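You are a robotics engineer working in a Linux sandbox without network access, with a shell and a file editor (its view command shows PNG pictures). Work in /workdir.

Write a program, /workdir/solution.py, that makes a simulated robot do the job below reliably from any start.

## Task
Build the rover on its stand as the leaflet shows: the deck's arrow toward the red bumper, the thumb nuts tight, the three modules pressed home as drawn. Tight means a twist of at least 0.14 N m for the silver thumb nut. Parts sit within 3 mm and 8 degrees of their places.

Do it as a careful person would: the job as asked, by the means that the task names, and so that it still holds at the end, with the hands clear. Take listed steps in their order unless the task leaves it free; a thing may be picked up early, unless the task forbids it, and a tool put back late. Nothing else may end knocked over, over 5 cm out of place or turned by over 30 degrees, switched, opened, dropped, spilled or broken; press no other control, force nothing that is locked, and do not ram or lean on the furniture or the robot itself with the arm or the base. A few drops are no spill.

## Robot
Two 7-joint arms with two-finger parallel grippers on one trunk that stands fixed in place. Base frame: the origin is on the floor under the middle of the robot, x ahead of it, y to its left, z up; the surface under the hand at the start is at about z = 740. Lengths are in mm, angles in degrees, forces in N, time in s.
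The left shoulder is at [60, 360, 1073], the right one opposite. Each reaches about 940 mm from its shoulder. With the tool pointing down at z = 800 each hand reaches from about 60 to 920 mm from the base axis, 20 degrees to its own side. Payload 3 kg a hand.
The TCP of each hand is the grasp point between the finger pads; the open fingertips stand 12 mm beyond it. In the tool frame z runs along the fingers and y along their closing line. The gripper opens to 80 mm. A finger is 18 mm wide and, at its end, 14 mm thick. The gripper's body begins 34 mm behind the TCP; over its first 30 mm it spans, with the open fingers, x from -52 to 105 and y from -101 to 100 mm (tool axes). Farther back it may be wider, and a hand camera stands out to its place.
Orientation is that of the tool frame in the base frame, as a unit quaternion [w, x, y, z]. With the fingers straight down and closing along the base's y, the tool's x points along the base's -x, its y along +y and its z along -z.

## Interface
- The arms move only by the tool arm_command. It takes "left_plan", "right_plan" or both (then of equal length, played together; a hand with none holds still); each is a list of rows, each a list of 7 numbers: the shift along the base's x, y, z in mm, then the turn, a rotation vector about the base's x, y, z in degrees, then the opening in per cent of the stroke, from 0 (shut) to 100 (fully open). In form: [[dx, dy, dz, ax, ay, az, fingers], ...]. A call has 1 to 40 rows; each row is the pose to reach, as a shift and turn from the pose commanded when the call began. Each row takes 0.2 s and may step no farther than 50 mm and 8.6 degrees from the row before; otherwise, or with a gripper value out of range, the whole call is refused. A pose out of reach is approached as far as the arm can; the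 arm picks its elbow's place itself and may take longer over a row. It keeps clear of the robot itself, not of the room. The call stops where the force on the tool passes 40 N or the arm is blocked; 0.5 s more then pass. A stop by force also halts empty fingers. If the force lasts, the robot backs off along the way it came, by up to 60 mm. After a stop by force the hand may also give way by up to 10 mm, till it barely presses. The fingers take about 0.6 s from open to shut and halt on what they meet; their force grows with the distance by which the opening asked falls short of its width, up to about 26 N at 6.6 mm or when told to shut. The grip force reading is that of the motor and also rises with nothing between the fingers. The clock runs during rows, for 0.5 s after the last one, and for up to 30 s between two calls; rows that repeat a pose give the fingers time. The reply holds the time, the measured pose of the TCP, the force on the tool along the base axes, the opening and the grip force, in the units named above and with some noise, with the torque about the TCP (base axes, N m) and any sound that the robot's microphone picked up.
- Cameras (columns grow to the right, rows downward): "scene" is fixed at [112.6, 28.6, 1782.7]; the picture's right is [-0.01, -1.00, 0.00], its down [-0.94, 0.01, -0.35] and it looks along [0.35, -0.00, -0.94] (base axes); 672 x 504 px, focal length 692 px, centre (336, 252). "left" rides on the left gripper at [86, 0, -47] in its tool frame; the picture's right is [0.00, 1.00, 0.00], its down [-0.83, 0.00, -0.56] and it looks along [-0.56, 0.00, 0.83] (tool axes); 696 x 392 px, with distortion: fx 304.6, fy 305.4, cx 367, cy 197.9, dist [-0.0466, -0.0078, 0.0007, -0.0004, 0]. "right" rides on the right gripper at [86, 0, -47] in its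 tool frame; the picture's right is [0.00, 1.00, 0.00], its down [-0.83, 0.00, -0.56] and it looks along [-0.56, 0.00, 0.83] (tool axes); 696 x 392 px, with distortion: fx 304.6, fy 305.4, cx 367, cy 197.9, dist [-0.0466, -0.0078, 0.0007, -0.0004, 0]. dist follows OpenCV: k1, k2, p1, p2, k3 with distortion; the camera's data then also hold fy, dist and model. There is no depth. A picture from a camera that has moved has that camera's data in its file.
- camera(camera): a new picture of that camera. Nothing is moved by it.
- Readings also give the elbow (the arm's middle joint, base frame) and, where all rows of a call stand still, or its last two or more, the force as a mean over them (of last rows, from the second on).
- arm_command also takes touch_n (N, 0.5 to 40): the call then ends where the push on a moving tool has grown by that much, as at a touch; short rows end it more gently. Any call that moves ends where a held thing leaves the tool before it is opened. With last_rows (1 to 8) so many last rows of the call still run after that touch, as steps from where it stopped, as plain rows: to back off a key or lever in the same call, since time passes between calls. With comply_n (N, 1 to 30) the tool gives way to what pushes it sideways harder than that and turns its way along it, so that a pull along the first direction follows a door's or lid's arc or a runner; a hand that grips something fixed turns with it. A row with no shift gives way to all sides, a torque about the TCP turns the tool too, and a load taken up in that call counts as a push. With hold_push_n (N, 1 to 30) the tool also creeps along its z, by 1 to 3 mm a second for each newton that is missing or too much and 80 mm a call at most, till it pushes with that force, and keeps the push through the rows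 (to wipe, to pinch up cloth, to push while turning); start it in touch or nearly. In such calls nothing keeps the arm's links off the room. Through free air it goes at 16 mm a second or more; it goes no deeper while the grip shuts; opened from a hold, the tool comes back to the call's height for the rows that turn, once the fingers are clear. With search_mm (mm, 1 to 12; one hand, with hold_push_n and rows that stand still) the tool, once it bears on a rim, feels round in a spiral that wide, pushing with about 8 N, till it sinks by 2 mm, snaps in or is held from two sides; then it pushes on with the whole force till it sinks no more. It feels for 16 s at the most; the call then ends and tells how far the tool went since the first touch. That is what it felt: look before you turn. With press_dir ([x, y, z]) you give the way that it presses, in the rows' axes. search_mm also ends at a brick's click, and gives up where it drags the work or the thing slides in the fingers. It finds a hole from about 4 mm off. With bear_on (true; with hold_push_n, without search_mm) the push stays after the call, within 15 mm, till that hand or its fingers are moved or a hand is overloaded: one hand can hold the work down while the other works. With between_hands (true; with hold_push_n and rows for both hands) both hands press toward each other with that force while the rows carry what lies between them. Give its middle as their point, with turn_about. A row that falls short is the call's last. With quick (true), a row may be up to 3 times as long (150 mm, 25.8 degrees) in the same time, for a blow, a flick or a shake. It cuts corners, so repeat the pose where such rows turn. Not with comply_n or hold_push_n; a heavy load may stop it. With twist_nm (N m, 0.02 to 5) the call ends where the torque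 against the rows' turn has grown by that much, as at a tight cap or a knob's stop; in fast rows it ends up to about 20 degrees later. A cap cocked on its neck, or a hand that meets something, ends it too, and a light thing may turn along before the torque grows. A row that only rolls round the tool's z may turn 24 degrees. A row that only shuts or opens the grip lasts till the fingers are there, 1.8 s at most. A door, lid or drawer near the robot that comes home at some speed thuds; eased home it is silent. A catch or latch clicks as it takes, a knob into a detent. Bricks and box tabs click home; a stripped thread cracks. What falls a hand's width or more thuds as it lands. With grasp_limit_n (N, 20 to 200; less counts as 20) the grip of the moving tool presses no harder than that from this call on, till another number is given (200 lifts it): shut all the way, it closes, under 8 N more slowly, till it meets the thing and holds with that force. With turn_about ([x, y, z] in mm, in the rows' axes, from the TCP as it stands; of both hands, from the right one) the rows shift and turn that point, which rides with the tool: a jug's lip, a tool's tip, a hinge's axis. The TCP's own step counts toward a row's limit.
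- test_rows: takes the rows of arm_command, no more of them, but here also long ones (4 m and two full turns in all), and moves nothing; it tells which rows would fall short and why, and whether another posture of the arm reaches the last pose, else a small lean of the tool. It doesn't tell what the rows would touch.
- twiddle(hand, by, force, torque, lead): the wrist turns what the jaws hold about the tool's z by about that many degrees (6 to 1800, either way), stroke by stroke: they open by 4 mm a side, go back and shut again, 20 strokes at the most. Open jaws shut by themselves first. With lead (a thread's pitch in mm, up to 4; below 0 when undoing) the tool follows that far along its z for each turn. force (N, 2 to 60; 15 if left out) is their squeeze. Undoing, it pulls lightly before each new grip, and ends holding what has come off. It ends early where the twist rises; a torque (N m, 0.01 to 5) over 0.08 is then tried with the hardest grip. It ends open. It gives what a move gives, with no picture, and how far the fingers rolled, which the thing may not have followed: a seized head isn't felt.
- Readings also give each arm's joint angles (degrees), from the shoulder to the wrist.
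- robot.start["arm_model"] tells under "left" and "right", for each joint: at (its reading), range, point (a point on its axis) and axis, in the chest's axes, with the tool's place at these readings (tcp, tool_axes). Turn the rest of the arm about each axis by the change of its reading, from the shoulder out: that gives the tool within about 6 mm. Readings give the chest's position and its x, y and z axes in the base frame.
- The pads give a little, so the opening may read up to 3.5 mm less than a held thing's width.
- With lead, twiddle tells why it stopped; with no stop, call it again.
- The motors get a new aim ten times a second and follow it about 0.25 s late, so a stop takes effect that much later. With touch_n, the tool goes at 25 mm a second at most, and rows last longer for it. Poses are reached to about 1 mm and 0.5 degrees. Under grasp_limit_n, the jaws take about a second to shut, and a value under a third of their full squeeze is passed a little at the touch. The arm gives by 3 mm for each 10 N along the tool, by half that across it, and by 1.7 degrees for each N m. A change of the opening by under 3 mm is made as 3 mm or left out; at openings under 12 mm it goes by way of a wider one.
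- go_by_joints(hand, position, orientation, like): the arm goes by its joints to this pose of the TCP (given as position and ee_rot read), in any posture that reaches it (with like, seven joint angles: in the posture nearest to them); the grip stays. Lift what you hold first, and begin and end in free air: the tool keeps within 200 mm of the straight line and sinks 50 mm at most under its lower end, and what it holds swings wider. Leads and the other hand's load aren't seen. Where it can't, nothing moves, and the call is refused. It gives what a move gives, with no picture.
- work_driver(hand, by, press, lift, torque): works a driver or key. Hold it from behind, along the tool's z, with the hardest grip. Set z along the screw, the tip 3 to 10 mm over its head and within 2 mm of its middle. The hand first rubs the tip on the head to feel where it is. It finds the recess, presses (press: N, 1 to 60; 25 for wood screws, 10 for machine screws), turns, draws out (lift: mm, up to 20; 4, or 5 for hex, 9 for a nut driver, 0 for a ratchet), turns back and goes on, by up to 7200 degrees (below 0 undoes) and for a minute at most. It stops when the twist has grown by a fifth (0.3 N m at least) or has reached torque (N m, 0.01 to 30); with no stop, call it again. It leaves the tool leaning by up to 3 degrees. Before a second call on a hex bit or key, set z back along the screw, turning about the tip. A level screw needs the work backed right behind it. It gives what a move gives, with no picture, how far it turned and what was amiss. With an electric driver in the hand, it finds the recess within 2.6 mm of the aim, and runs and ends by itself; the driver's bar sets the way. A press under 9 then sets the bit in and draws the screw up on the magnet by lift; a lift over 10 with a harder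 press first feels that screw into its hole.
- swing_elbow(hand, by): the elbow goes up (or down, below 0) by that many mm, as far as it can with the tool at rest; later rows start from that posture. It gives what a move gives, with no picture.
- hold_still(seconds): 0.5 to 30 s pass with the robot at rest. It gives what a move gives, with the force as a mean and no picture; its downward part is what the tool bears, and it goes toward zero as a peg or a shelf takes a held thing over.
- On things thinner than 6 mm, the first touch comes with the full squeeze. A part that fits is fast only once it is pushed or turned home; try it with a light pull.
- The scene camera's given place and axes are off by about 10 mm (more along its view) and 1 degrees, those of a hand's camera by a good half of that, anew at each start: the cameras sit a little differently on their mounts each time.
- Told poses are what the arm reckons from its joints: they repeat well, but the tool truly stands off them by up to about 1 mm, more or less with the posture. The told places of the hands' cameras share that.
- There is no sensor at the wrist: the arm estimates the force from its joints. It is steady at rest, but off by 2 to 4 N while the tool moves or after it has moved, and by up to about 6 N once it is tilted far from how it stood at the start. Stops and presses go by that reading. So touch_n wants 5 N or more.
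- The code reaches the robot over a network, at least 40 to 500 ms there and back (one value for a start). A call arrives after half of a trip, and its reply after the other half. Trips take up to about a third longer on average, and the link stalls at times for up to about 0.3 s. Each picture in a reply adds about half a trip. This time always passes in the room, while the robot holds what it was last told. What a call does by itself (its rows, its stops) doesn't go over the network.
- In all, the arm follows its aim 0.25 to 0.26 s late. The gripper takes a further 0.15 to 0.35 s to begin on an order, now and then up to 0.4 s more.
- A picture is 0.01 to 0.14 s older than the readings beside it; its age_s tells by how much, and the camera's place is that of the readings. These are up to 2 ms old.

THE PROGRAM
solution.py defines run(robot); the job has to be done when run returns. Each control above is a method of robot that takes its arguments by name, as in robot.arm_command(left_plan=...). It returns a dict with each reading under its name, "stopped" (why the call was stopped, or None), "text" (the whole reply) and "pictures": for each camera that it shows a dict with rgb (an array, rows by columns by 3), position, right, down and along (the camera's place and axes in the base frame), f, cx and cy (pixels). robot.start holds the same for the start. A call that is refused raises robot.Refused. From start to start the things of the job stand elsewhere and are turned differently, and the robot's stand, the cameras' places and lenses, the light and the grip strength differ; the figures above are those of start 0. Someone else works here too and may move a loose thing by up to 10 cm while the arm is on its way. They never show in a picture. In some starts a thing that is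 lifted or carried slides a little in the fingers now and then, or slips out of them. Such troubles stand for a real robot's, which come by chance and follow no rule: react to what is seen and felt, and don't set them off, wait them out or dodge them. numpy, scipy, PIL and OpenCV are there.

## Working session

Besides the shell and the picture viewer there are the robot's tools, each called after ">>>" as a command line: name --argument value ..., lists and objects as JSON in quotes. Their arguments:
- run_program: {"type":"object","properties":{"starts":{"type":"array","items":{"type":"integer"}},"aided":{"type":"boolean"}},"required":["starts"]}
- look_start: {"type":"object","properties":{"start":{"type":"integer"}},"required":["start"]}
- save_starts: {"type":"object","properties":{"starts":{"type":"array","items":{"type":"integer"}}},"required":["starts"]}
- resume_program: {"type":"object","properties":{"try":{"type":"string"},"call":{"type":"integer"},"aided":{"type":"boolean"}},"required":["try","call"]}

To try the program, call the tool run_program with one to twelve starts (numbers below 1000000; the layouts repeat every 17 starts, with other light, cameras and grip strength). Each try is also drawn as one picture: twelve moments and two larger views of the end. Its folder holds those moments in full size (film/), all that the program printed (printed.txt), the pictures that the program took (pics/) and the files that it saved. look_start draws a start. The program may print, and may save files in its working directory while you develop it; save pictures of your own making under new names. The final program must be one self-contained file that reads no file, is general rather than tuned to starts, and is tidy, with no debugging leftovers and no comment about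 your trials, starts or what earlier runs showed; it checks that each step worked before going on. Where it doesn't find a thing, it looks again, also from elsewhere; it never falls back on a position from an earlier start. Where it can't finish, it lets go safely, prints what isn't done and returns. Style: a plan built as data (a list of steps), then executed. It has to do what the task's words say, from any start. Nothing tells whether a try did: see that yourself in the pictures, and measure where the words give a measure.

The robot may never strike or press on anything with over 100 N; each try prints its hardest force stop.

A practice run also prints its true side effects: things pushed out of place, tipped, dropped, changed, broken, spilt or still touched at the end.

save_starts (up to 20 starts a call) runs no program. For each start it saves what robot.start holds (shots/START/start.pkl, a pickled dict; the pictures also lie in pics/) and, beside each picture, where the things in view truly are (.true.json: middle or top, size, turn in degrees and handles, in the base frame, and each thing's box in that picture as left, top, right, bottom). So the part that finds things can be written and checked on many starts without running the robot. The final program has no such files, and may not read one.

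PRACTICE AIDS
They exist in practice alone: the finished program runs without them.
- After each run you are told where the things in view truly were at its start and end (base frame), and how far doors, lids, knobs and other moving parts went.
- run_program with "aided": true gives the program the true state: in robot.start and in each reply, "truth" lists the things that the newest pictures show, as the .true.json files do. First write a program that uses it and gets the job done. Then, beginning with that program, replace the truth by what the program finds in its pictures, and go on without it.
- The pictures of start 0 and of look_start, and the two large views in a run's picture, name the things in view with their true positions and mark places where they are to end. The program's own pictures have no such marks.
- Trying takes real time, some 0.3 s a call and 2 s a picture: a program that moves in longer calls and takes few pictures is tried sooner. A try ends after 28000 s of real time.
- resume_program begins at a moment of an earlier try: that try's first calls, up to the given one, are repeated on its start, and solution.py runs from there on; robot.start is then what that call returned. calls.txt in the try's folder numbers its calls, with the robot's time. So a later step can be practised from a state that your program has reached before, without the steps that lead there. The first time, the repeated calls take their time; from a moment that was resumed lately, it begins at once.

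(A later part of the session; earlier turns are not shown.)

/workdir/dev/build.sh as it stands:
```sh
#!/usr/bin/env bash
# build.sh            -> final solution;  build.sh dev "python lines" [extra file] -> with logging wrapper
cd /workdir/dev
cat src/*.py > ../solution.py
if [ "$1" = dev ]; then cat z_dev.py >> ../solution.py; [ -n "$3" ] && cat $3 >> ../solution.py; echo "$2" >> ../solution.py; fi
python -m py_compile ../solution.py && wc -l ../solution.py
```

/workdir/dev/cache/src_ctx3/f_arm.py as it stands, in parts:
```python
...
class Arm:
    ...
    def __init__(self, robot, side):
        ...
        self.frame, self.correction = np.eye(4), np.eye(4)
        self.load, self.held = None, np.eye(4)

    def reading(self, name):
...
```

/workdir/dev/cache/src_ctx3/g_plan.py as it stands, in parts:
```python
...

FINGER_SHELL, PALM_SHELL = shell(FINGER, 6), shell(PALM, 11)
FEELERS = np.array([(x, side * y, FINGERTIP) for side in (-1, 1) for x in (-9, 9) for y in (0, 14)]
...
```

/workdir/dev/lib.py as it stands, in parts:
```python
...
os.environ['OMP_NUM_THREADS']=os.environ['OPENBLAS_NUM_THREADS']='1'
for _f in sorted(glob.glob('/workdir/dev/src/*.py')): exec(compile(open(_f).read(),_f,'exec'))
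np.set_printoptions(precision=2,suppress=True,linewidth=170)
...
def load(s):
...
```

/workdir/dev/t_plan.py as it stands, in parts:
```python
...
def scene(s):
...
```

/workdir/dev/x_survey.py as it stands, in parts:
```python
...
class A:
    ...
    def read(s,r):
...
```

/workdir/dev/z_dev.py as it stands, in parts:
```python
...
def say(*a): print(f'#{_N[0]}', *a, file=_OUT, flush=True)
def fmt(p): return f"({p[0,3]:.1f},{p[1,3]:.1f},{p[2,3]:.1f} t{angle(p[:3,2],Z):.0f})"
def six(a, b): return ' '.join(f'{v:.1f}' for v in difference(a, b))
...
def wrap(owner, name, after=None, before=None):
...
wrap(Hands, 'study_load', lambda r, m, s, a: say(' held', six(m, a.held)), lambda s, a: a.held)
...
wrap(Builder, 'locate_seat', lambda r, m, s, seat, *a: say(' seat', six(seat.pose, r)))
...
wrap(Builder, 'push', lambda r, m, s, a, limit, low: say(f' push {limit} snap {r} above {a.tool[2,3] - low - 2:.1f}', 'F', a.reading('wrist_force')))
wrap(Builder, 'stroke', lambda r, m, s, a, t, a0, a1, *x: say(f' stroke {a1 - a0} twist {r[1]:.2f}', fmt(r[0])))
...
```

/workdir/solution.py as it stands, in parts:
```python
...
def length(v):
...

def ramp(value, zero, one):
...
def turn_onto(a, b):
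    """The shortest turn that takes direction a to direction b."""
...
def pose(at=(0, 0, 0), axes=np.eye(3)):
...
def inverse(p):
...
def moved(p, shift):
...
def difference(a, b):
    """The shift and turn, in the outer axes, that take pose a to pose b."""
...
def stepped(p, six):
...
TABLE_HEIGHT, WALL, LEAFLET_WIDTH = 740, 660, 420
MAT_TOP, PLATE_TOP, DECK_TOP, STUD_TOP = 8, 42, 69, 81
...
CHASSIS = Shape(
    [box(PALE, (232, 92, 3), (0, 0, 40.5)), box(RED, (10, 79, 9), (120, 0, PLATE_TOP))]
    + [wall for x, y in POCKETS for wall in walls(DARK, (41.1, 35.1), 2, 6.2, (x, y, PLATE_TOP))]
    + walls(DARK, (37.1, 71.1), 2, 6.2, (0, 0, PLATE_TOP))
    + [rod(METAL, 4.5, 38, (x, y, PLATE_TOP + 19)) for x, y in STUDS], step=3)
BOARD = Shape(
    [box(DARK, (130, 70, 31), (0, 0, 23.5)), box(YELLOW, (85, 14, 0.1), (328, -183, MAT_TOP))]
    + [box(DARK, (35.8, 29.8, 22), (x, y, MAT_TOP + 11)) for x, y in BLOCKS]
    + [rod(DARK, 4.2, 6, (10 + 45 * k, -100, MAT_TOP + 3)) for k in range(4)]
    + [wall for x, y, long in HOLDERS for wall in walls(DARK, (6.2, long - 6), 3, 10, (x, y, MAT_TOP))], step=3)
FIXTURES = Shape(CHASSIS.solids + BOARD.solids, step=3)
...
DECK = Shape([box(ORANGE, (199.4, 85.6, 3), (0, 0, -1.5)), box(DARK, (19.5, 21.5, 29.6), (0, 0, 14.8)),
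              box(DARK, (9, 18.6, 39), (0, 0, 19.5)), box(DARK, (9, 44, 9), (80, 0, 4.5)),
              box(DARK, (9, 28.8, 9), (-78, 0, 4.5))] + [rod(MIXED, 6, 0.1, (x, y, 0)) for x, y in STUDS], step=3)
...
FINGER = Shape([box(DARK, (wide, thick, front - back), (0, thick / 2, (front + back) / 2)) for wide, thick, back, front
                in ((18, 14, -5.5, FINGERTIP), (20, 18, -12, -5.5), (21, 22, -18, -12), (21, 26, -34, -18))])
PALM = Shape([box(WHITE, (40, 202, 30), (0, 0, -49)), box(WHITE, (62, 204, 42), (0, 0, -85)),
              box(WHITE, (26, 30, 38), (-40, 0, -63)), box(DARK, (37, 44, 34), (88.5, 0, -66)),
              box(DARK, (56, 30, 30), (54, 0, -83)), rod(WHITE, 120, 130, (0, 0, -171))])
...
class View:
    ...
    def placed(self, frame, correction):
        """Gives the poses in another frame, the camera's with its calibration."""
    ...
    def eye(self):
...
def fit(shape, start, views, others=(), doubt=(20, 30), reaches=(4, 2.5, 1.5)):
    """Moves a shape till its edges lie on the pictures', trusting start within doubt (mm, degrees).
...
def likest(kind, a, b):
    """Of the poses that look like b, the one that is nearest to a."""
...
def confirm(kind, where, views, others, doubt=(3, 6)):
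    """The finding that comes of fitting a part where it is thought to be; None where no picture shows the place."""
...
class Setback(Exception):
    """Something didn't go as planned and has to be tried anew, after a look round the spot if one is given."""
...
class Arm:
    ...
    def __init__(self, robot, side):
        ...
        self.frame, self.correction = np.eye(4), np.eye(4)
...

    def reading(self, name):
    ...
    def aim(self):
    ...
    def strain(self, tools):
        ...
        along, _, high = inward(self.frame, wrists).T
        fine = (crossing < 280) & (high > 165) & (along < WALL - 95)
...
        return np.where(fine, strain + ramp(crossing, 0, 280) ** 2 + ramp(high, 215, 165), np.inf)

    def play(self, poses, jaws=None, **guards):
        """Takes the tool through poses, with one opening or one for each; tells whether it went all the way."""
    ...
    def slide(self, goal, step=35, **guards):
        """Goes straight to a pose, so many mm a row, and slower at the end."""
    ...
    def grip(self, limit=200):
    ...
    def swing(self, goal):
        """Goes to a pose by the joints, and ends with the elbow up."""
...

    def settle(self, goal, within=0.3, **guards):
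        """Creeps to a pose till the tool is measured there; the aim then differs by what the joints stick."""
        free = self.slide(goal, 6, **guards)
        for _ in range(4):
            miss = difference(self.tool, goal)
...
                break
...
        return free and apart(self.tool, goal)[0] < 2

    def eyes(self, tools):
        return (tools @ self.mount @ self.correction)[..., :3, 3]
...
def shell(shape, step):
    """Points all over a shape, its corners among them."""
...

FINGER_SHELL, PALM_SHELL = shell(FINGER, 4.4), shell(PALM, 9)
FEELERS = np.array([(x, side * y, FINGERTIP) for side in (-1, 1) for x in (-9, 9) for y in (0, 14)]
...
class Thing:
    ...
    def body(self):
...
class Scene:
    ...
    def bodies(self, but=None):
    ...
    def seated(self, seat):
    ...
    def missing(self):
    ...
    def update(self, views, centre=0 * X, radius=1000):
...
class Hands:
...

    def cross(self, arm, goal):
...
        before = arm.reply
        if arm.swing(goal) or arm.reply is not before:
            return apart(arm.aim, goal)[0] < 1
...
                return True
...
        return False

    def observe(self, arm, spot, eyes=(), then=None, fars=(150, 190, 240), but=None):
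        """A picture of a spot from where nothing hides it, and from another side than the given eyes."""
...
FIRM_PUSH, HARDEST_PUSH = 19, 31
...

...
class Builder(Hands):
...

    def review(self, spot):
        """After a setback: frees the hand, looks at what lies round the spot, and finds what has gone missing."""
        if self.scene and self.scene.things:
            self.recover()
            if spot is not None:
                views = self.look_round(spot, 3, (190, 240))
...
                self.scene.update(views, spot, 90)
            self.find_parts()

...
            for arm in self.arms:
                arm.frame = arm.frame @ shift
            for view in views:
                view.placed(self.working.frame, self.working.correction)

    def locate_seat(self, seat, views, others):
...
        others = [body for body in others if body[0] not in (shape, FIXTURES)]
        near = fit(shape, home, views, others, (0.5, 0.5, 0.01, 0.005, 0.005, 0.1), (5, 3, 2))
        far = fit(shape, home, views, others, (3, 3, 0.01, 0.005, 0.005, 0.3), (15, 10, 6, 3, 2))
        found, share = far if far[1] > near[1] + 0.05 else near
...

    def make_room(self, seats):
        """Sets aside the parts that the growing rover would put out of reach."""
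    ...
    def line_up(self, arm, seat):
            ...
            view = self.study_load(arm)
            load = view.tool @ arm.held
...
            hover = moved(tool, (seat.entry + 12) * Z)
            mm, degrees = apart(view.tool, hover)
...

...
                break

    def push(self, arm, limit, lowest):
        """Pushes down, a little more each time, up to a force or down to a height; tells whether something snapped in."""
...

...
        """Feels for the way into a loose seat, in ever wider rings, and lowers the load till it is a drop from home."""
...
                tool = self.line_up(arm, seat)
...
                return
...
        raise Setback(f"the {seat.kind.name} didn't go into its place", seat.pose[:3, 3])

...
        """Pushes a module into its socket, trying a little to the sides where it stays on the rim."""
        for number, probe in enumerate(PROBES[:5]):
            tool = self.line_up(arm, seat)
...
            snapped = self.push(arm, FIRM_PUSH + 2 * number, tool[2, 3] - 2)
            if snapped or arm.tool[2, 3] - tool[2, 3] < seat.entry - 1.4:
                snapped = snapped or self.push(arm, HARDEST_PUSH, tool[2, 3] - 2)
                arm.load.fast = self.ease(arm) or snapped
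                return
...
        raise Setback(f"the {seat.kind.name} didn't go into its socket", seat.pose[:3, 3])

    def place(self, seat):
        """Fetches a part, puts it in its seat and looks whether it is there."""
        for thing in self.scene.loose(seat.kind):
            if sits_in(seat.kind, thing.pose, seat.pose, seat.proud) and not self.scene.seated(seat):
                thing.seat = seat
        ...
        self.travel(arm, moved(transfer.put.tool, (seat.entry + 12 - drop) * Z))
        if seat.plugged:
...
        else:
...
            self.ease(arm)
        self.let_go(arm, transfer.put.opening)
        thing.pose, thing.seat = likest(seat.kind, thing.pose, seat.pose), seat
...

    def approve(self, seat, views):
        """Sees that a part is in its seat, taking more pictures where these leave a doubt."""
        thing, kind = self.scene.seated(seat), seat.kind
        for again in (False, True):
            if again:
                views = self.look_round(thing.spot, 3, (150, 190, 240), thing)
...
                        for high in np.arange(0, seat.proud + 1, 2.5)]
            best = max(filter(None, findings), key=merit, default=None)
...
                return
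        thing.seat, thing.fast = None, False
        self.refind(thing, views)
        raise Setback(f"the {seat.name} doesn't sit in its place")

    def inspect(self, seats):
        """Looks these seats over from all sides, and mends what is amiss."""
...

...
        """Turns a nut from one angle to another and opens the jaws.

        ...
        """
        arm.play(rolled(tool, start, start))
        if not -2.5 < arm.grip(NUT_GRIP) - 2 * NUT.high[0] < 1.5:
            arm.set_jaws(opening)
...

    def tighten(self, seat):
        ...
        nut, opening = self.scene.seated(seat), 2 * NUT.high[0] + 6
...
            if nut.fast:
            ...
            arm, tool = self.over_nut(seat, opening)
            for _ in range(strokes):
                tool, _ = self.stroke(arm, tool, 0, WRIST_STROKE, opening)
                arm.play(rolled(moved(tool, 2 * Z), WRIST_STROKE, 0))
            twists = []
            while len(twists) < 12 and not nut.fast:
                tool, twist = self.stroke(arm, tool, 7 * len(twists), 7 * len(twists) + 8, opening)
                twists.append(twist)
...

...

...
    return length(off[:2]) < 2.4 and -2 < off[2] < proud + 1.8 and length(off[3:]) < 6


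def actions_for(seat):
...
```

```bash
cd /workdir/dev; free -m | head -2; cat > ed.py <<'E'
def sub(p,a,b):
    p='/workdir/dev/'+(p if '.' in p else [f'src/{f}' for f in __import__('os').listdir('/workdir/dev/src') if f[0]==p and f.endswith('.py')][0])
    s=open(p).read(); assert s.count(a)==1,(p,a[:60],s.count(a)); open(p,'w').write(s.replace(a,b))
def redef(p,name,new):
    "replace a whole def (method or function)"
    import re
    p='/workdir/dev/'+[f'src/{f}' for f in __import__('os').listdir('/workdir/dev/src') if f[0]==p and f.endswith('.py')][0]
    s=open(p).read(); m=list(re.finditer(r'^( *)def '+name+r'\(.*\n(?:\n*\1 +.*\n)*',s,re.M)); assert len(m)==1,(name,len(m))
    open(p,'w').write(s[:m[0].start()]+new.lstrip('\n')+s[m[0].end():])
E
python - <<'E'
from ed import *
sub('g',"shell(FINGER, 6), shell(PALM, 11)","shell(FINGER, 4.4), shell(PALM, 9)")
redef('f','settle','''
    def settle(self, goal, within=0.3, **guards):
        """Creeps to a pose till the tool is measured there; the aim then differs by what the joints stick."""
        free = self.slide(goal, 6, **guards)
        for _ in range(4):
            miss = difference(self.tool, goal)
            if not free or length(self.reading("wrist_force")) > 9 or not within < length(miss[:3] * (1, 1, 0.5)) < 3:
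                break
            free = self.play([stepped(self.aim, 0.7 * miss)])
        return free and apart(self.tool, goal)[0] < 2
''')
sub('f',"        self.load, self.held = None, np.eye(4)\n","        self.load, self.held, self.barred = None, np.eye(4), []\n")
sub('f',"""(along < WALL - 95)
""","""(along < WALL - 95)
        for mm, degrees in (apart(refused, tools) for refused in self.barred):
            strain = strain + 6 * ramp(mm, 160, 80) * ramp(degrees, 60, 15)
""")
redef('i','cross','''
    def cross(self, arm, goal):
        """Swings to a pose; where the robot refuses that, by way of the lookout, and where that fails too, bars the pose."""
        before = arm.reply
        if arm.swing(goal) or arm.reply is not before:
            return apart(arm.aim, goal)[0] < 1
        if arm.slide(moved(arm.aim, max(280 - arm.aim[2, 3], 0) * Z)):
            if (arm.swing(self.lookout(arm)) or arm.slide(self.lookout(arm))) and arm.swing(goal):
                return True
            arm.barred.append(goal)
        return False
''')
redef('j','review','''
    def review(self, spot):
        """After a setback: frees the hand, looks at what lies round the spot, and finds what has gone missing."""
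        if self.scene and self.scene.things:
            self.recover()
            if spot is not None:
                views = self.look_round(spot, 3, (190, 240))
                self.follow_board(views)
                self.scene.update(views, spot, 90)
            self.find_parts()

    def follow_board(self, views):
        """Keeps the frame on the work board, which lies loose, by new pictures of the working hand."""
        shift, share = fit(BOARD, np.eye(4), views, [(CHASSIS, np.eye(4))] + self.scene.bodies()[1:], LEVEL, (14, 9, 5, 3, 2))
        if share > fit(BOARD, np.eye(4), views, [(CHASSIS, np.eye(4))] + self.scene.bodies()[1:], (0.3, 0.03), (2,))[1] + 0.15:
            for arm in self.arms:
                arm.frame = arm.frame @ shift
            for view in views:
                view.placed(self.working.frame, self.working.correction)

    def locate_seat(self, seat, views, others):
        """Where a seat is by these pictures of the chassis or of the deck, which both have a little play."""
        shape, home = (DECK, DECK_SEAT.pose) if seat.pose[2, 3] > DECK_TOP else (CHASSIS, np.eye(4))
        others = [body for body in others if body[0] not in (shape, FIXTURES)]
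        near = fit(shape, home, views, others, (0.5, 0.5, 0.01, 0.005, 0.005, 0.1), (5, 3, 2))
        far = fit(shape, home, views, others, (3, 3, 0.01, 0.005, 0.005, 0.3), (15, 10, 6, 3, 2))
        found, share = far if far[1] > near[1] + 0.05 else near
        return found @ inverse(home) @ seat.pose if share > 0.25 else seat.pose
''')
redef('j','follow_rover','@@\n'); sub('j','@@\n\n','')
sub('j','''            shift = self.follow_rover([view], self.scene.bodies(arm.load) + [(seat.kind.shape, view.tool @ arm.held)])
            tool = likest(seat.kind, view.tool @ arm.held, shift @ seat.pose) @ inverse(arm.held)
''','''            load = view.tool @ arm.held
            home = self.locate_seat(seat, [view], self.scene.bodies(arm.load) + [(seat.kind.shape, load)])
            tool = likest(seat.kind, load, home) @ inverse(arm.held)
''')
redef('j','sink','''
    def sink(self, arm, lowest):
        """Lowers the tool to a height, or till it stays behind its aim, as it does by 3 mm for each 10 N."""
        free = arm.tool[2, 3] - arm.aim[2, 3]
        while arm.tool[2, 3] > lowest and arm.tool[2, 3] - arm.aim[2, 3] < free + 2.6:
            if not arm.slide(moved(arm.aim, -np.clip(arm.tool[2, 3] - lowest, 1, 3) * Z), 3):
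                break
''')
redef('j','lower_in','''
    def lower_in(self, arm, seat, drop):
        """Feels for the way into a loose seat, in ever wider rings, and lowers the load till it is a drop from home."""
        for number, probe in enumerate(PROBES):
            if number % 3 == 0:
                tool = self.line_up(arm, seat)
            arm.settle(moved(tool, turn_onto(X, tool[:3, 0] * (1, 1, 0)) @ probe + (seat.entry + 2) * Z))
            self.sink(arm, tool[2, 3] + drop + 0.2)
            if arm.tool[2, 3] - tool[2, 3] < max(drop + 3, seat.entry - 8):
                return
            arm.slide(moved(tool, (seat.entry + (12 if number % 3 == 2 else 2)) * Z), 4)
        raise Setback(f"the {seat.kind.name} didn't go into its place", seat.pose[:3, 3])
''')
redef('j','plug_in','''
    def plug_in(self, arm, seat):
        """Pushes a module into its socket, trying a little to the sides where it stays on the rim."""
        for number, probe in enumerate(PROBES[:5]):
            tool = self.line_up(arm, seat)
            arm.settle(moved(tool, 1.5 * turn_onto(X, tool[:3, 0] * (1, 1, 0)) @ probe + (seat.entry + 2) * Z))
            snapped = self.push(arm, FIRM_PUSH + 2 * number, tool[2, 3] - 2)
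            if snapped or arm.tool[2, 3] - tool[2, 3] < seat.entry - 1.4:
                snapped = snapped or self.push(arm, HARDEST_PUSH, tool[2, 3] - 2)
                arm.load.fast = self.ease(arm) or snapped
                return
            arm.slide(moved(tool, (seat.entry + 12) * Z), 4)
        raise Setback(f"the {seat.kind.name} didn't go into its socket", seat.pose[:3, 3])
''')
sub('j','''        tool = self.line_up(arm, seat)
        if seat.plugged:
            self.plug_in(arm, seat, tool)
        else:
            self.lower_in(arm, seat, tool, drop)
''','''        if seat.plugged:
            self.plug_in(arm, seat)
        else:
            self.lower_in(arm, seat, drop)
            self.ease(arm)
''')
redef('j','approve','''
    def approve(self, seat, views):
        """Sees that a part is in its seat, taking more pictures where these leave a doubt."""
        thing, kind = self.scene.seated(seat), seat.kind
        for again in (False, True):
            if again:
                views = self.look_round(thing.spot, 3, (150, 190, 240), thing)
            home = self.locate_seat(seat, views, self.scene.bodies())
            findings = [confirm(kind, moved(home, high * Z), views, self.scene.bodies(thing), (1.5, 3))
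                        for high in np.arange(0, seat.proud + 1, 2.5)]
            best = max(filter(None, findings), key=merit, default=None)
            if best and best.share > 0.5 and best.score > 0.1 and sits_in(kind, best.pose, home, seat.proud * (not thing.fast)):
                high = np.clip(best.pose[2, 3] - home[2, 3], 0, seat.proud)
                thing.pose = likest(kind, thing.pose, moved(home, high * Z))
                return
        thing.seat, thing.fast = None, False
        self.refind(thing, views)
        raise Setback(f"the {seat.name} doesn't sit in its place")
''')
redef('j','sits_in','''
def sits_in(kind, where, home, proud):
    off = difference(home, likest(kind, home, where))
    return length(off[:2]) < 2.4 and -2 < off[2] < proud + 1.8 and length(off[3:]) < 6
''')
sub('j',"if sits_in(thing.pose, seat, seat.proud) and","if sits_in(seat.kind, thing.pose, seat.pose, seat.proud) and")
sub('j',"TIGHT, NUT_GRIP, PITCH, WRIST_STROKE = 0.16, 28, 0.8, 282","TIGHT, NUT_GRIP, WRIST_STROKE = 0.16, 32, 282")
sub('j',"def stroke(self, arm, tool, start, end, opening, grip):","def stroke(self, arm, tool, start, end, opening):")
sub('j',"arm.grip(grip)","arm.grip(NUT_GRIP)")
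sub('j',"        for grip in (NUT_GRIP, NUT_GRIP, NUT_GRIP + 8):","        for strokes in (9, 2, 4):")
sub('j',"range(int((nut.pose[2, 3] - seat.pose[2, 3]) / PITCH * 360 / WRIST_STROKE + 1.5))","range(strokes)")
sub('j',"WRIST_STROKE, opening, grip)","WRIST_STROKE, opening)")
sub('j',"+ 8, opening, grip)","+ 8, opening)")
sub('j',"len(twists) < 9 and","len(twists) < 12 and")
sub('j',"81.2)","81)")
s=open('z_dev.py').read().split('\n')
s=[l for l in s if not l.startswith(("wrap(Builder, 'follow_rover'","wrap(Builder, 'sink'"))]
k=[i for i,l in enumerate(s) if l.startswith("wrap(Builder, 'push'")][0]
s[k:k]=["wrap(Builder, 'follow_board', lambda r, m, s, *a: m is not s.arms[0].frame and say('REANCHOR', six(np.eye(4), inverse(m) @ s.arms[0].frame)), lambda s, *a: s.arms[0].frame)",
"wrap(Builder, 'locate_seat', lambda r, m, s, seat, *a: say(' seat', six(seat.pose, r)))",
"wrap(Builder, 'sink', lambda r, m, s, a, low: say(f' sink {a.load.kind.name} above {a.tool[2,3] - low:.1f}', fmt(a.tool @ a.held), 'F', a.reading('wrist_force')))"]
open('z_dev.py','w').write('\n'.join(s))
E
bash build.sh dev ''; python -m pyflakes ../solution.py 2>/dev/null | head
```

```text
               total        used        free      shared  buff/cache   available
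Mem:            3984         251        3820          13          73        3733
2114 ../solution.py
```

>>> run_program --starts '[18,2,4,5,6,10,12]'

```text
start 18: the program ran to its end; ended at 1730 s after 1057 calls; force stops 0; side effects: none; picture: runs/014_start18/film.png
truly, at the start (base frame, mm): wheel drive middle [355.0, 272.0, 781.0], turned -90.0 degrees; wheel drive middle [301.0, 444.0, 768.0], turned 50.0 degrees; wheel drive middle [402.0, 384.0, 768.0], turned 32.0 degrees; wheel drive middle [538.0, 383.0, 768.0], turned 176.0 degrees; rover battery middle [369.0, 139.0, 757.0], turned -163.0 degrees; deck spacer middle [273.0, -15.0, 760.0], turned 30.0 degrees; deck spacer middle [404.0, -242.0, 760.0], turned -59.0 degrees; deck spacer middle [400.0, -100.0, 760.0], turned -116.0 degrees; deck spacer middle [393.0, -296.0, 760.0], turned 68.0 degrees; rover deck middle [478.0, -173.0, 781.0], turned -90.0 degrees; silver thumb nut middle [291.0, -69.0, 754.0], turned 15.0 degrees; silver thumb nut middle [257.0, 83.0, 750.0], turned 58.0 degrees; silver thumb nut middle [255.0, 201.0, 748.0], turned 147.0 degrees; silver thumb nut middle [255.0, -233.0, 748.0], turned -150.0 degrees; motor driver middle [334.0, -143.0, 758.0], turned -79.0 degrees; rover controller middle [331.0, -7.0, 754.0], turned -24.0 degrees
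truly, at the end (base frame, mm): wheel drive middle [491.0, 165.0, 793.0], turned 90.0 degrees; wheel drive middle [423.0, -3.0, 793.0], turned -89.0 degrees; wheel drive middle [424.0, 165.0, 793.0], turned -90.0 degrees; wheel drive middle [491.0, -2.0, 793.0], turned 90.0 degrees; rover deck middle [458.0, 81.0, 827.0], turned -90.0 degrees; silver thumb nut middle [493.0, 121.0, 815.0], turned -83.0 degrees; silver thumb nut middle [493.0, 41.0, 815.0], turned -25.0 degrees; silver thumb nut middle [421.0, 121.0, 815.0], turned 10.0 degrees; silver thumb nut middle [421.0, 41.0, 815.0], turned -170.0 degrees; motor driver middle [458.0, 159.0, 820.0], turned -90.0 degrees; rover controller middle [458.0, 2.0, 817.0], turned -91.0 degrees; range sensor middle [458.0, 79.0, 856.0], turned -90.0 degrees
The rover is built.

start 2: the program ran to its end; ended at 3656 s after 2506 calls; force stops 1, the hardest at 40 N; side effects: none; picture: runs/014_start2/film.png
truly, at the start (base frame, mm): wheel drive middle [288.0, 222.0, 768.0], turned 58.0 degrees; wheel drive middle [422.0, 310.0, 768.0], turned -11.0 degrees; wheel drive middle [352.0, 413.0, 767.0], turned 21.0 degrees; wheel drive middle [547.0, 230.0, 763.0], turned -90.0 degrees; rover battery middle [294.0, 56.0, 757.0], turned 133.0 degrees; deck spacer middle [271.0, -66.0, 760.0], turned -24.0 degrees; deck spacer middle [377.0, -111.0, 760.0], turned 9.0 degrees; deck spacer middle [581.0, -32.0, 752.0], turned -119.0 degrees; deck spacer middle [384.0, -13.0, 760.0], turned -157.0 degrees; rover deck middle [478.0, -223.0, 781.0], turned -90.0 degrees; silver thumb nut middle [535.0, 22.0, 754.0], turned -54.0 degrees; silver thumb nut middle [251.0, 137.0, 750.0], turned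 97.0 degrees; silver thumb nut middle [256.0, -140.0, 750.0], turned 95.0 degrees; silver thumb nut middle [300.0, -231.0, 754.0], turned -26.0 degrees; motor driver middle [411.0, -369.0, 750.0], turned 116.0 degrees; rover controller middle [365.0, -218.0, 755.0], turned -144.0 degrees
truly, at the end (base frame, mm): wheel drive middle [491.0, -52.0, 793.0], turned 89.0 degrees; wheel drive middle [425.0, 117.0, 793.0], turned -92.0 degrees; wheel drive middle [493.0, 116.0, 793.0], turned 89.0 degrees; wheel drive middle [423.0, -51.0, 793.0], turned -91.0 degrees; deck spacer middle [493.0, -8.0, 794.0], turned 178.0 degrees; rover deck middle [458.0, 32.0, 827.0], turned -91.0 degrees; silver thumb nut middle [516.0, 80.0, 754.0], turned -58.0 degrees; silver thumb nut middle [422.0, 73.0, 815.0], turned -109.0 degrees; silver thumb nut middle [494.0, -8.0, 815.0], turned 60.0 degrees; silver thumb nut middle [494.0, 72.0, 815.0], turned -4.0 degrees; motor driver middle [411.0, -369.0, 750.0], turned 116.0 degrees; rover controller middle [365.0, -218.0, 755.0], turned -144.0 degrees; range sensor middle [331.0, -393.0, 749.0], turned -54.0 degrees
place the rear left wheel drive: the right hand was stopped on its way
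place the rear right thumb nut: the thumb nut isn't where it was
place the rear right thumb nut: the left hand was stopped on its way
place the rear right thumb nut: the left hand was stopped on its way
place the front right thumb nut: no thumb nut lies where a hand can take it
place the front right thumb nut: no thumb nut lies where a hand can take it
place the front right thumb nut: no thumb nut lies where a hand can take it
place the front right thumb nut: no thumb nut lies where a hand can take it
place the front right thumb nut: no thumb nut lies where a hand can take it
place the front right thumb nut: no thumb nut lies where a hand can take it
place the front right thumb nut: no thumb nut lies where a hand can take it
place the front right thumb nut: no thumb nut lies where a hand can take it
place the front right thumb nut: no thumb nut lies where a hand can take it
place the front right thumb nut: no thumb nut lies where a hand can take it
Not done: place the front right thumb nut, tighten the front right thumb nut, place the controller, press the controller, place the motor driver, press the motor driver, place the range sensor, press the range sensor, check the rover

start 4: the program crashed; ended at 674 s after 401 calls; force stops 0; side effects: none; picture: runs/014_start4/film.png
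truly, at the start (base frame, mm): wheel drive middle [365.0, 252.0, 768.0], turned -5.0 degrees; wheel drive middle [339.0, 338.0, 768.0], turned 81.0 degrees; wheel drive middle [617.0, 409.0, 763.0], turned -69.0 degrees; wheel drive middle [535.0, 313.0, 771.0], turned 76.0 degrees; rover battery middle [409.0, 128.0, 757.0], turned -46.0 degrees; deck spacer middle [359.0, -20.0, 760.0], turned 176.0 degrees; deck spacer middle [426.0, -169.0, 760.0], turned 53.0 degrees; deck spacer middle [605.0, -27.0, 746.0], turned 93.0 degrees; deck spacer middle [389.0, -186.0, 760.0], turned -161.0 degrees; rover deck middle [528.0, -173.0, 781.0], turned -90.0 degrees; silver thumb nut middle [307.0, 106.0, 750.0], turned -90.0 degrees; silver thumb nut middle [302.0, -19.0, 750.0], turned -90.0 degrees; silver thumb nut middle [306.0, -103.0, 749.0], turned -92.0 degrees; silver thumb nut middle [342.0, -233.0, 754.0], turned -131.0 degrees; motor driver middle [408.0, -237.0, 757.0], turned -60.0 degrees; rover controller middle [388.0, -373.0, 746.0], turned 176.0 degrees
truly, at the end (base frame, mm): wheel drive middle [474.0, 166.0, 793.0], turned -90.0 degrees; wheel drive middle [475.0, -2.0, 793.0], turned -89.0 degrees; wheel drive middle [543.0, -2.0, 793.0], turned 90.0 degrees; wheel drive middle [541.0, 166.0, 793.0], turned 91.0 degrees; rover battery middle [508.0, 82.0, 793.0], turned 90.0 degrees; deck spacer middle [544.0, 122.0, 794.0], turned 99.0 degrees; deck spacer middle [544.0, 43.0, 794.0], turned 20.0 degrees; deck spacer middle [605.0, -27.0, 746.0], turned 93.0 degrees; deck spacer middle [472.0, 122.0, 794.0], turned 163.0 degrees; rover deck middle [528.0, -173.0, 781.0], turned -90.0 degrees; silver thumb nut middle [306.0, 106.0, 750.0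], turned -90.0 degrees; silver thumb nut middle [302.0, -19.0, 750.0], turned -90.0 degrees; silver thumb nut middle [306.0, -103.0, 749.0], turned -92.0 degrees; silver thumb nut middle [342.0, -233.0, 754.0], turned -131.0 degrees; motor driver middle [408.0, -237.0, 757.0], turned -60.0 degrees; rover controller middle [388.0, -373.0, 746.0], turned 176.0 degrees
Traceback (most recent call last):
  File "solution.py", line 2110, in run
    else: _run(robot)
          ~~~~^^^^^^^
  File "solution.py", line 2017, in run
    if not attempt(builder, step) and step.needed:
           ~~~~~~~^^^^^^^^^^^^^^^
  File "solution.py", line 2099, in attempt
    return _attempt(b, step, *a, **k)
  File "solution.py", line 2006, in attempt
    step.action(builder, *step.arguments)
    ~~~~~~~~~~~^^^^^^^^^^^^^^^^^^^^^^^^^^
  File "solution.py", line 1833, in place
    transfer = self.fetch(seat)
  File "solution.py", line 1752, in fetch
    if not any(self.move_away(other) for _, thing, _ in options for other in self.scene.neighbours(thing)):
           ~~~^^^^^^^^^^^^^^^^^^^^^^^^^^^^^^^^^^^^^^^^^^^^^^^^^^^^^^^^^^^^^^^^^^^^^^^^^^^^^^^^^^^^^^^^^^^^
  File "solution.py", line 1752, in <genexpr>
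    if not any(self.move_away(other) for _, thing, _ in options for other in self.scene.neighbours(thing)):
                                                                             ^^^^^^^^^^^^^^^^^^^^^
AttributeError: 'Scene' object has no attribute 'neighbours'

start 5: the program ran to its end; ended at 1289 s after 965 calls; force stops 0; side effects: rover nut is still touched; picture: runs/014_start5/film.png
truly, at the start (base frame, mm): wheel drive middle [573.0, 289.0, 768.0], turned 59.0 degrees; wheel drive middle [469.0, 164.0, 768.0], turned 134.0 degrees; wheel drive middle [510.0, 34.0, 768.0], turned -141.0 degrees; wheel drive middle [721.0, 130.0, 763.0], turned -77.0 degrees; rover battery middle [430.0, -58.0, 757.0], turned -73.0 degrees; deck spacer middle [420.0, -177.0, 760.0], turned 1.0 degrees; deck spacer middle [504.0, -330.0, 760.0], turned -33.0 degrees; deck spacer middle [527.0, -247.0, 760.0], turned 69.0 degrees; deck spacer middle [626.0, -447.0, 760.0], turned -179.0 degrees; rover deck middle [628.0, -323.0, 781.0], turned -90.0 degrees; silver thumb nut middle [401.0, 151.0, 750.0], turned -86.0 degrees; silver thumb nut middle [417.0, -125.0, 754.0], turned -113.0 degrees; silver thumb nut middle [466.0, -279.0, 754.0], turned -13.0 degrees; silver thumb nut middle [414.0, 106.0, 754.0], turned -169.0 degrees; motor driver middle [555.0, -298.0, 757.0], turned 19.0 degrees; rover controller middle [730.0, -189.0, 746.0], turned -129.0 degrees
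truly, at the end (base frame, mm): wheel drive middle [575.0, 16.0, 793.0], turned -91.0 degrees; wheel drive middle [643.0, 16.0, 793.0], turned 90.0 degrees; wheel drive middle [641.0, -152.0, 793.0], turned 89.0 degrees; wheel drive middle [573.0, -151.0, 793.0], turned -91.0 degrees; rover battery middle [608.0, -68.0, 793.0], turned 90.0 degrees; deck spacer middle [573.0, -27.0, 794.0], turned -50.0 degrees; deck spacer middle [572.0, -108.0, 794.0], turned 149.0 degrees; rover deck middle [608.0, -69.0, 827.0], turned -91.0 degrees; silver thumb nut middle [453.0, 185.0, 1041.0], turned -103.0 degrees; silver thumb nut middle [645.0, -28.0, 815.0], turned 165.0 degrees; silver thumb nut middle [644.0, -108.0, 815.0], turned -74.0 degrees; silver thumb nut middle [573.0, -28.0, 815.0], turned 59.0 degrees; motor driver middle [555.0, -298.0, 757.0], turned 19.0 degrees; rover controller middle [464.0, -218.0, 754.0], turned 146.0 degrees; range sensor middle [502.0, -487.0, 749.0], turned -105.0 degrees; rover work board middle [553.0, -68.0, 758.0], turned -90.0 degrees
place the front left wheel drive: the right hand was stopped on its way
place the front left wheel drive: the wheel drive has slipped out
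place the front right thumb nut: the left hand was stopped on its way
place the front right thumb nut: the left hand was stopped on its way
place the front right thumb nut: the left hand was stopped on its way
place the front right thumb nut: the left hand was stopped on its way
place the front right thumb nut: the left hand was stopped on its way
place the front right thumb nut: the left hand was stopped on its way
place the front right thumb nut: the left hand was stopped on its way
place the front right thumb nut: the left hand was stopped on its way
place the front right thumb nut: the left hand was stopped on its way
place the front right thumb nut: the left hand was stopped on its way
Not done: place the front right thumb nut, tighten the front right thumb nut, place the controller, press the controller, place the motor driver, press the motor driver, place the range sensor, press the range sensor, check the rover
take the hands away: the left hand was stopped on its way
take the hands away: the left hand was stopped on its way
take the hands away: the left hand was stopped on its way

start 6: the program ran to its end; ended at 1712 s after 1190 calls; force stops 0; side effects: none; picture: runs/014_start6/film.png
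truly, at the start (base frame, mm): wheel drive middle [630.0, 253.0, 768.0], turned -165.0 degrees; wheel drive middle [563.0, 158.0, 781.0], turned -43.0 degrees; wheel drive middle [681.0, 173.0, 760.0], turned -90.0 degrees; wheel drive middle [432.0, 336.0, 768.0], turned 102.0 degrees; rover battery middle [421.0, 64.0, 757.0], turned 137.0 degrees; deck spacer middle [364.0, 285.0, 760.0], turned 81.0 degrees; deck spacer middle [473.0, -150.0, 760.0], turned 11.0 degrees; deck spacer middle [666.0, -142.0, 752.0], turned 21.0 degrees; deck spacer middle [512.0, -249.0, 760.0], turned 163.0 degrees; rover deck middle [578.0, -273.0, 781.0], turned -90.0 degrees; silver thumb nut middle [355.0, 143.0, 749.0], turned 116.0 degrees; silver thumb nut middle [377.0, -399.0, 754.0], turned -107.0 degrees; silver thumb nut middle [651.0, -15.0, 748.0], turned -87.0 degrees; silver thumb nut middle [374.0, -87.0, 754.0], turned 52.0 degrees; motor driver middle [463.0, -240.0, 762.0], turned -90.0 degrees; rover controller middle [653.0, -79.0, 746.0], turned 175.0 degrees
truly, at the end (base frame, mm): wheel drive middle [524.0, 66.0, 793.0], turned -90.0 degrees; wheel drive middle [592.0, 66.0, 793.0], turned 90.0 degrees; wheel drive middle [591.0, -102.0, 793.0], turned 90.0 degrees; wheel drive middle [524.0, -102.0, 793.0], turned -90.0 degrees; rover battery middle [558.0, -18.0, 792.0], turned -90.0 degrees; deck spacer middle [521.0, -58.0, 794.0], turned 163.0 degrees; deck spacer middle [594.0, 22.0, 794.0], turned -117.0 degrees; deck spacer middle [593.0, -58.0, 794.0], turned 93.0 degrees; deck spacer middle [522.0, 22.0, 794.0], turned 55.0 degrees; rover deck middle [558.0, -19.0, 827.0], turned -90.0 degrees; silver thumb nut middle [522.0, 22.0,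 815.0], turned 9.0 degrees; silver thumb nut middle [522.0, -58.0, 815.0], turned -73.0 degrees; silver thumb nut middle [594.0, 21.0, 815.0], turned -107.0 degrees; silver thumb nut middle [594.0, -59.0, 815.0], turned -82.0 degrees; motor driver middle [558.0, 59.0, 820.0], turned -90.0 degrees; rover controller middle [559.0, -99.0, 818.0], turned -89.0 degrees
make room round the chassis: the controller lies otherwise than it seemed
place the front right wheel drive: the left hand was stopped on its way
place the front right wheel drive: the wheel drive has slipped out
place the controller: the controller doesn't sit in its place
The rover is built.

start 10: the program ran to its end; ended at 1972 s after 1294 calls; force stops 0; side effects: none; picture: runs/014_start10/film.png
truly, at the start (base frame, mm): wheel drive middle [379.0, 148.0, 768.0], turned 77.0 degrees; wheel drive middle [687.0, 156.0, 765.0], turned -62.0 degrees; wheel drive middle [558.0, 133.0, 768.0], turned -110.0 degrees; wheel drive middle [646.0, 323.0, 763.0], turned -74.0 degrees; rover battery middle [446.0, 12.0, 757.0], turned -78.0 degrees; deck spacer middle [373.0, 42.0, 760.0], turned -154.0 degrees; deck spacer middle [634.0, -114.0, 760.0], turned 69.0 degrees; deck spacer middle [501.0, -202.0, 760.0], turned -169.0 degrees; deck spacer middle [736.0, -297.0, 752.0], turned 60.0 degrees; rover deck middle [578.0, -273.0, 781.0], turned -90.0 degrees; silver thumb nut middle [351.0, -21.0, 750.0], turned 69.0 degrees; silver thumb nut middle [405.0, -301.0, 754.0], turned 150.0 degrees; silver thumb nut middle [355.0, -143.0, 748.0], turned -67.0 degrees; silver thumb nut middle [418.0, -86.0, 754.0], turned 146.0 degrees; motor driver middle [495.0, -452.0, 750.0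], turned -18.0 degrees; rover controller middle [507.0, -270.0, 754.0], turned 168.0 degrees
truly, at the end (base frame, mm): wheel drive middle [589.0, -102.0, 793.0], turned 90.0 degrees; wheel drive middle [522.0, -102.0, 793.0], turned -91.0 degrees; wheel drive middle [591.0, 66.0, 793.0], turned 90.0 degrees; wheel drive middle [523.0, 66.0, 793.0], turned -90.0 degrees; deck spacer middle [520.0, 23.0, 794.0], turned -126.0 degrees; rover deck middle [556.0, -18.0, 827.0], turned -91.0 degrees; silver thumb nut middle [520.0, -58.0, 815.0], turned 168.0 degrees; silver thumb nut middle [520.0, 22.0, 815.0], turned 40.0 degrees; silver thumb nut middle [592.0, -58.0, 815.0], turned -24.0 degrees; silver thumb nut middle [592.0, 22.0, 815.0], turned 123.0 degrees; motor driver middle [557.0, 60.0, 821.0], turned -91.0 degrees; rover controller middle [555.0, -98.0, 818.0], turned -90.0 degrees; range sensor middle [556.0, -20.0, 856.0], turned -90.0 degrees
place the rear left wheel drive: the left hand was stopped on its way
place the front right thumb nut: the thumb nut isn't where it was
place the front right thumb nut: the thumb nut isn't where it was
place the front right thumb nut: the thumb nut isn't where it was
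place the front right thumb nut: the thumb nut isn't where it was
The rover is built.

start 12: the program ran to its end; ended at 2480 s after 1629 calls; force stops 0; side effects: none; picture: runs/014_start12/film.png
truly, at the start (base frame, mm): wheel drive middle [419.0, 30.0, 768.0], turned 109.0 degrees; wheel drive middle [538.0, 214.0, 780.0], turned -104.0 degrees; wheel drive middle [587.0, 87.0, 774.0], turned -76.0 degrees; wheel drive middle [630.0, 229.0, 768.0], turned 176.0 degrees; rover battery middle [650.0, 129.0, 756.0], turned -166.0 degrees; deck spacer middle [658.0, -99.0, 746.0], turned -93.0 degrees; deck spacer middle [641.0, -169.0, 760.0], turned 170.0 degrees; deck spacer middle [655.0, -371.0, 746.0], turned -92.0 degrees; deck spacer middle [677.0, -130.0, 752.0], turned -87.0 degrees; rover deck middle [578.0, -323.0, 781.0], turned -90.0 degrees; silver thumb nut middle [376.0, -157.0, 754.0], turned 129.0 degrees; silver thumb nut middle [352.0, 127.0, 750.0], turned 97.0 degrees; silver thumb nut middle [364.0, -336.0, 754.0], turned 12.0 degrees; silver thumb nut middle [366.0, -374.0, 754.0], turned 177.0 degrees; motor driver middle [463.0, -476.0, 750.0], turned -13.0 degrees; rover controller middle [487.0, -224.0, 754.0], turned -108.0 degrees
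truly, at the end (base frame, mm): wheel drive middle [591.0, 16.0, 793.0], turned 90.0 degrees; wheel drive middle [593.0, -152.0, 793.0], turned 90.0 degrees; wheel drive middle [523.0, 15.0, 793.0], turned -89.0 degrees; wheel drive middle [525.0, -153.0, 793.0], turned -90.0 degrees; deck spacer middle [522.0, -28.0, 794.0], turned 95.0 degrees; deck spacer middle [522.0, -108.0, 794.0], turned -39.0 degrees; rover deck middle [559.0, -69.0, 827.0], turned -90.0 degrees; silver thumb nut middle [594.0, -28.0, 815.0], turned 33.0 degrees; silver thumb nut middle [522.0, -108.0, 815.0], turned -114.0 degrees; silver thumb nut middle [594.0, -108.0, 815.0], turned -35.0 degrees; silver thumb nut middle [522.0, -28.0, 815.0], turned 97.0 degrees; motor driver middle [558.0, 9.0, 821.0], turned -90.0 degrees; rover controller middle [559.0, -149.0, 817.0], turned -90.0 degrees; range sensor middle [559.0, -70.0, 856.0], turned -89.0 degrees
place the rear right wheel drive: the left hand was stopped on its way
place the rear right spacer: the spacer didn't come up
place the front right spacer: the right hand was stopped on its way
place the front right thumb nut: the thumb nut isn't where it was
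place the front right thumb nut: the thumb nut isn't where it was
place the front right thumb nut: the thumb nut isn't where it was
place the front right thumb nut: the thumb nut isn't where it was
place the front right thumb nut: the thumb nut isn't where it was
place the front right thumb nut: the thumb nut isn't where it was
place the front right thumb nut: the thumb nut isn't where it was
place the front right thumb nut: the thumb nut isn't where it was
The rover is built.
```

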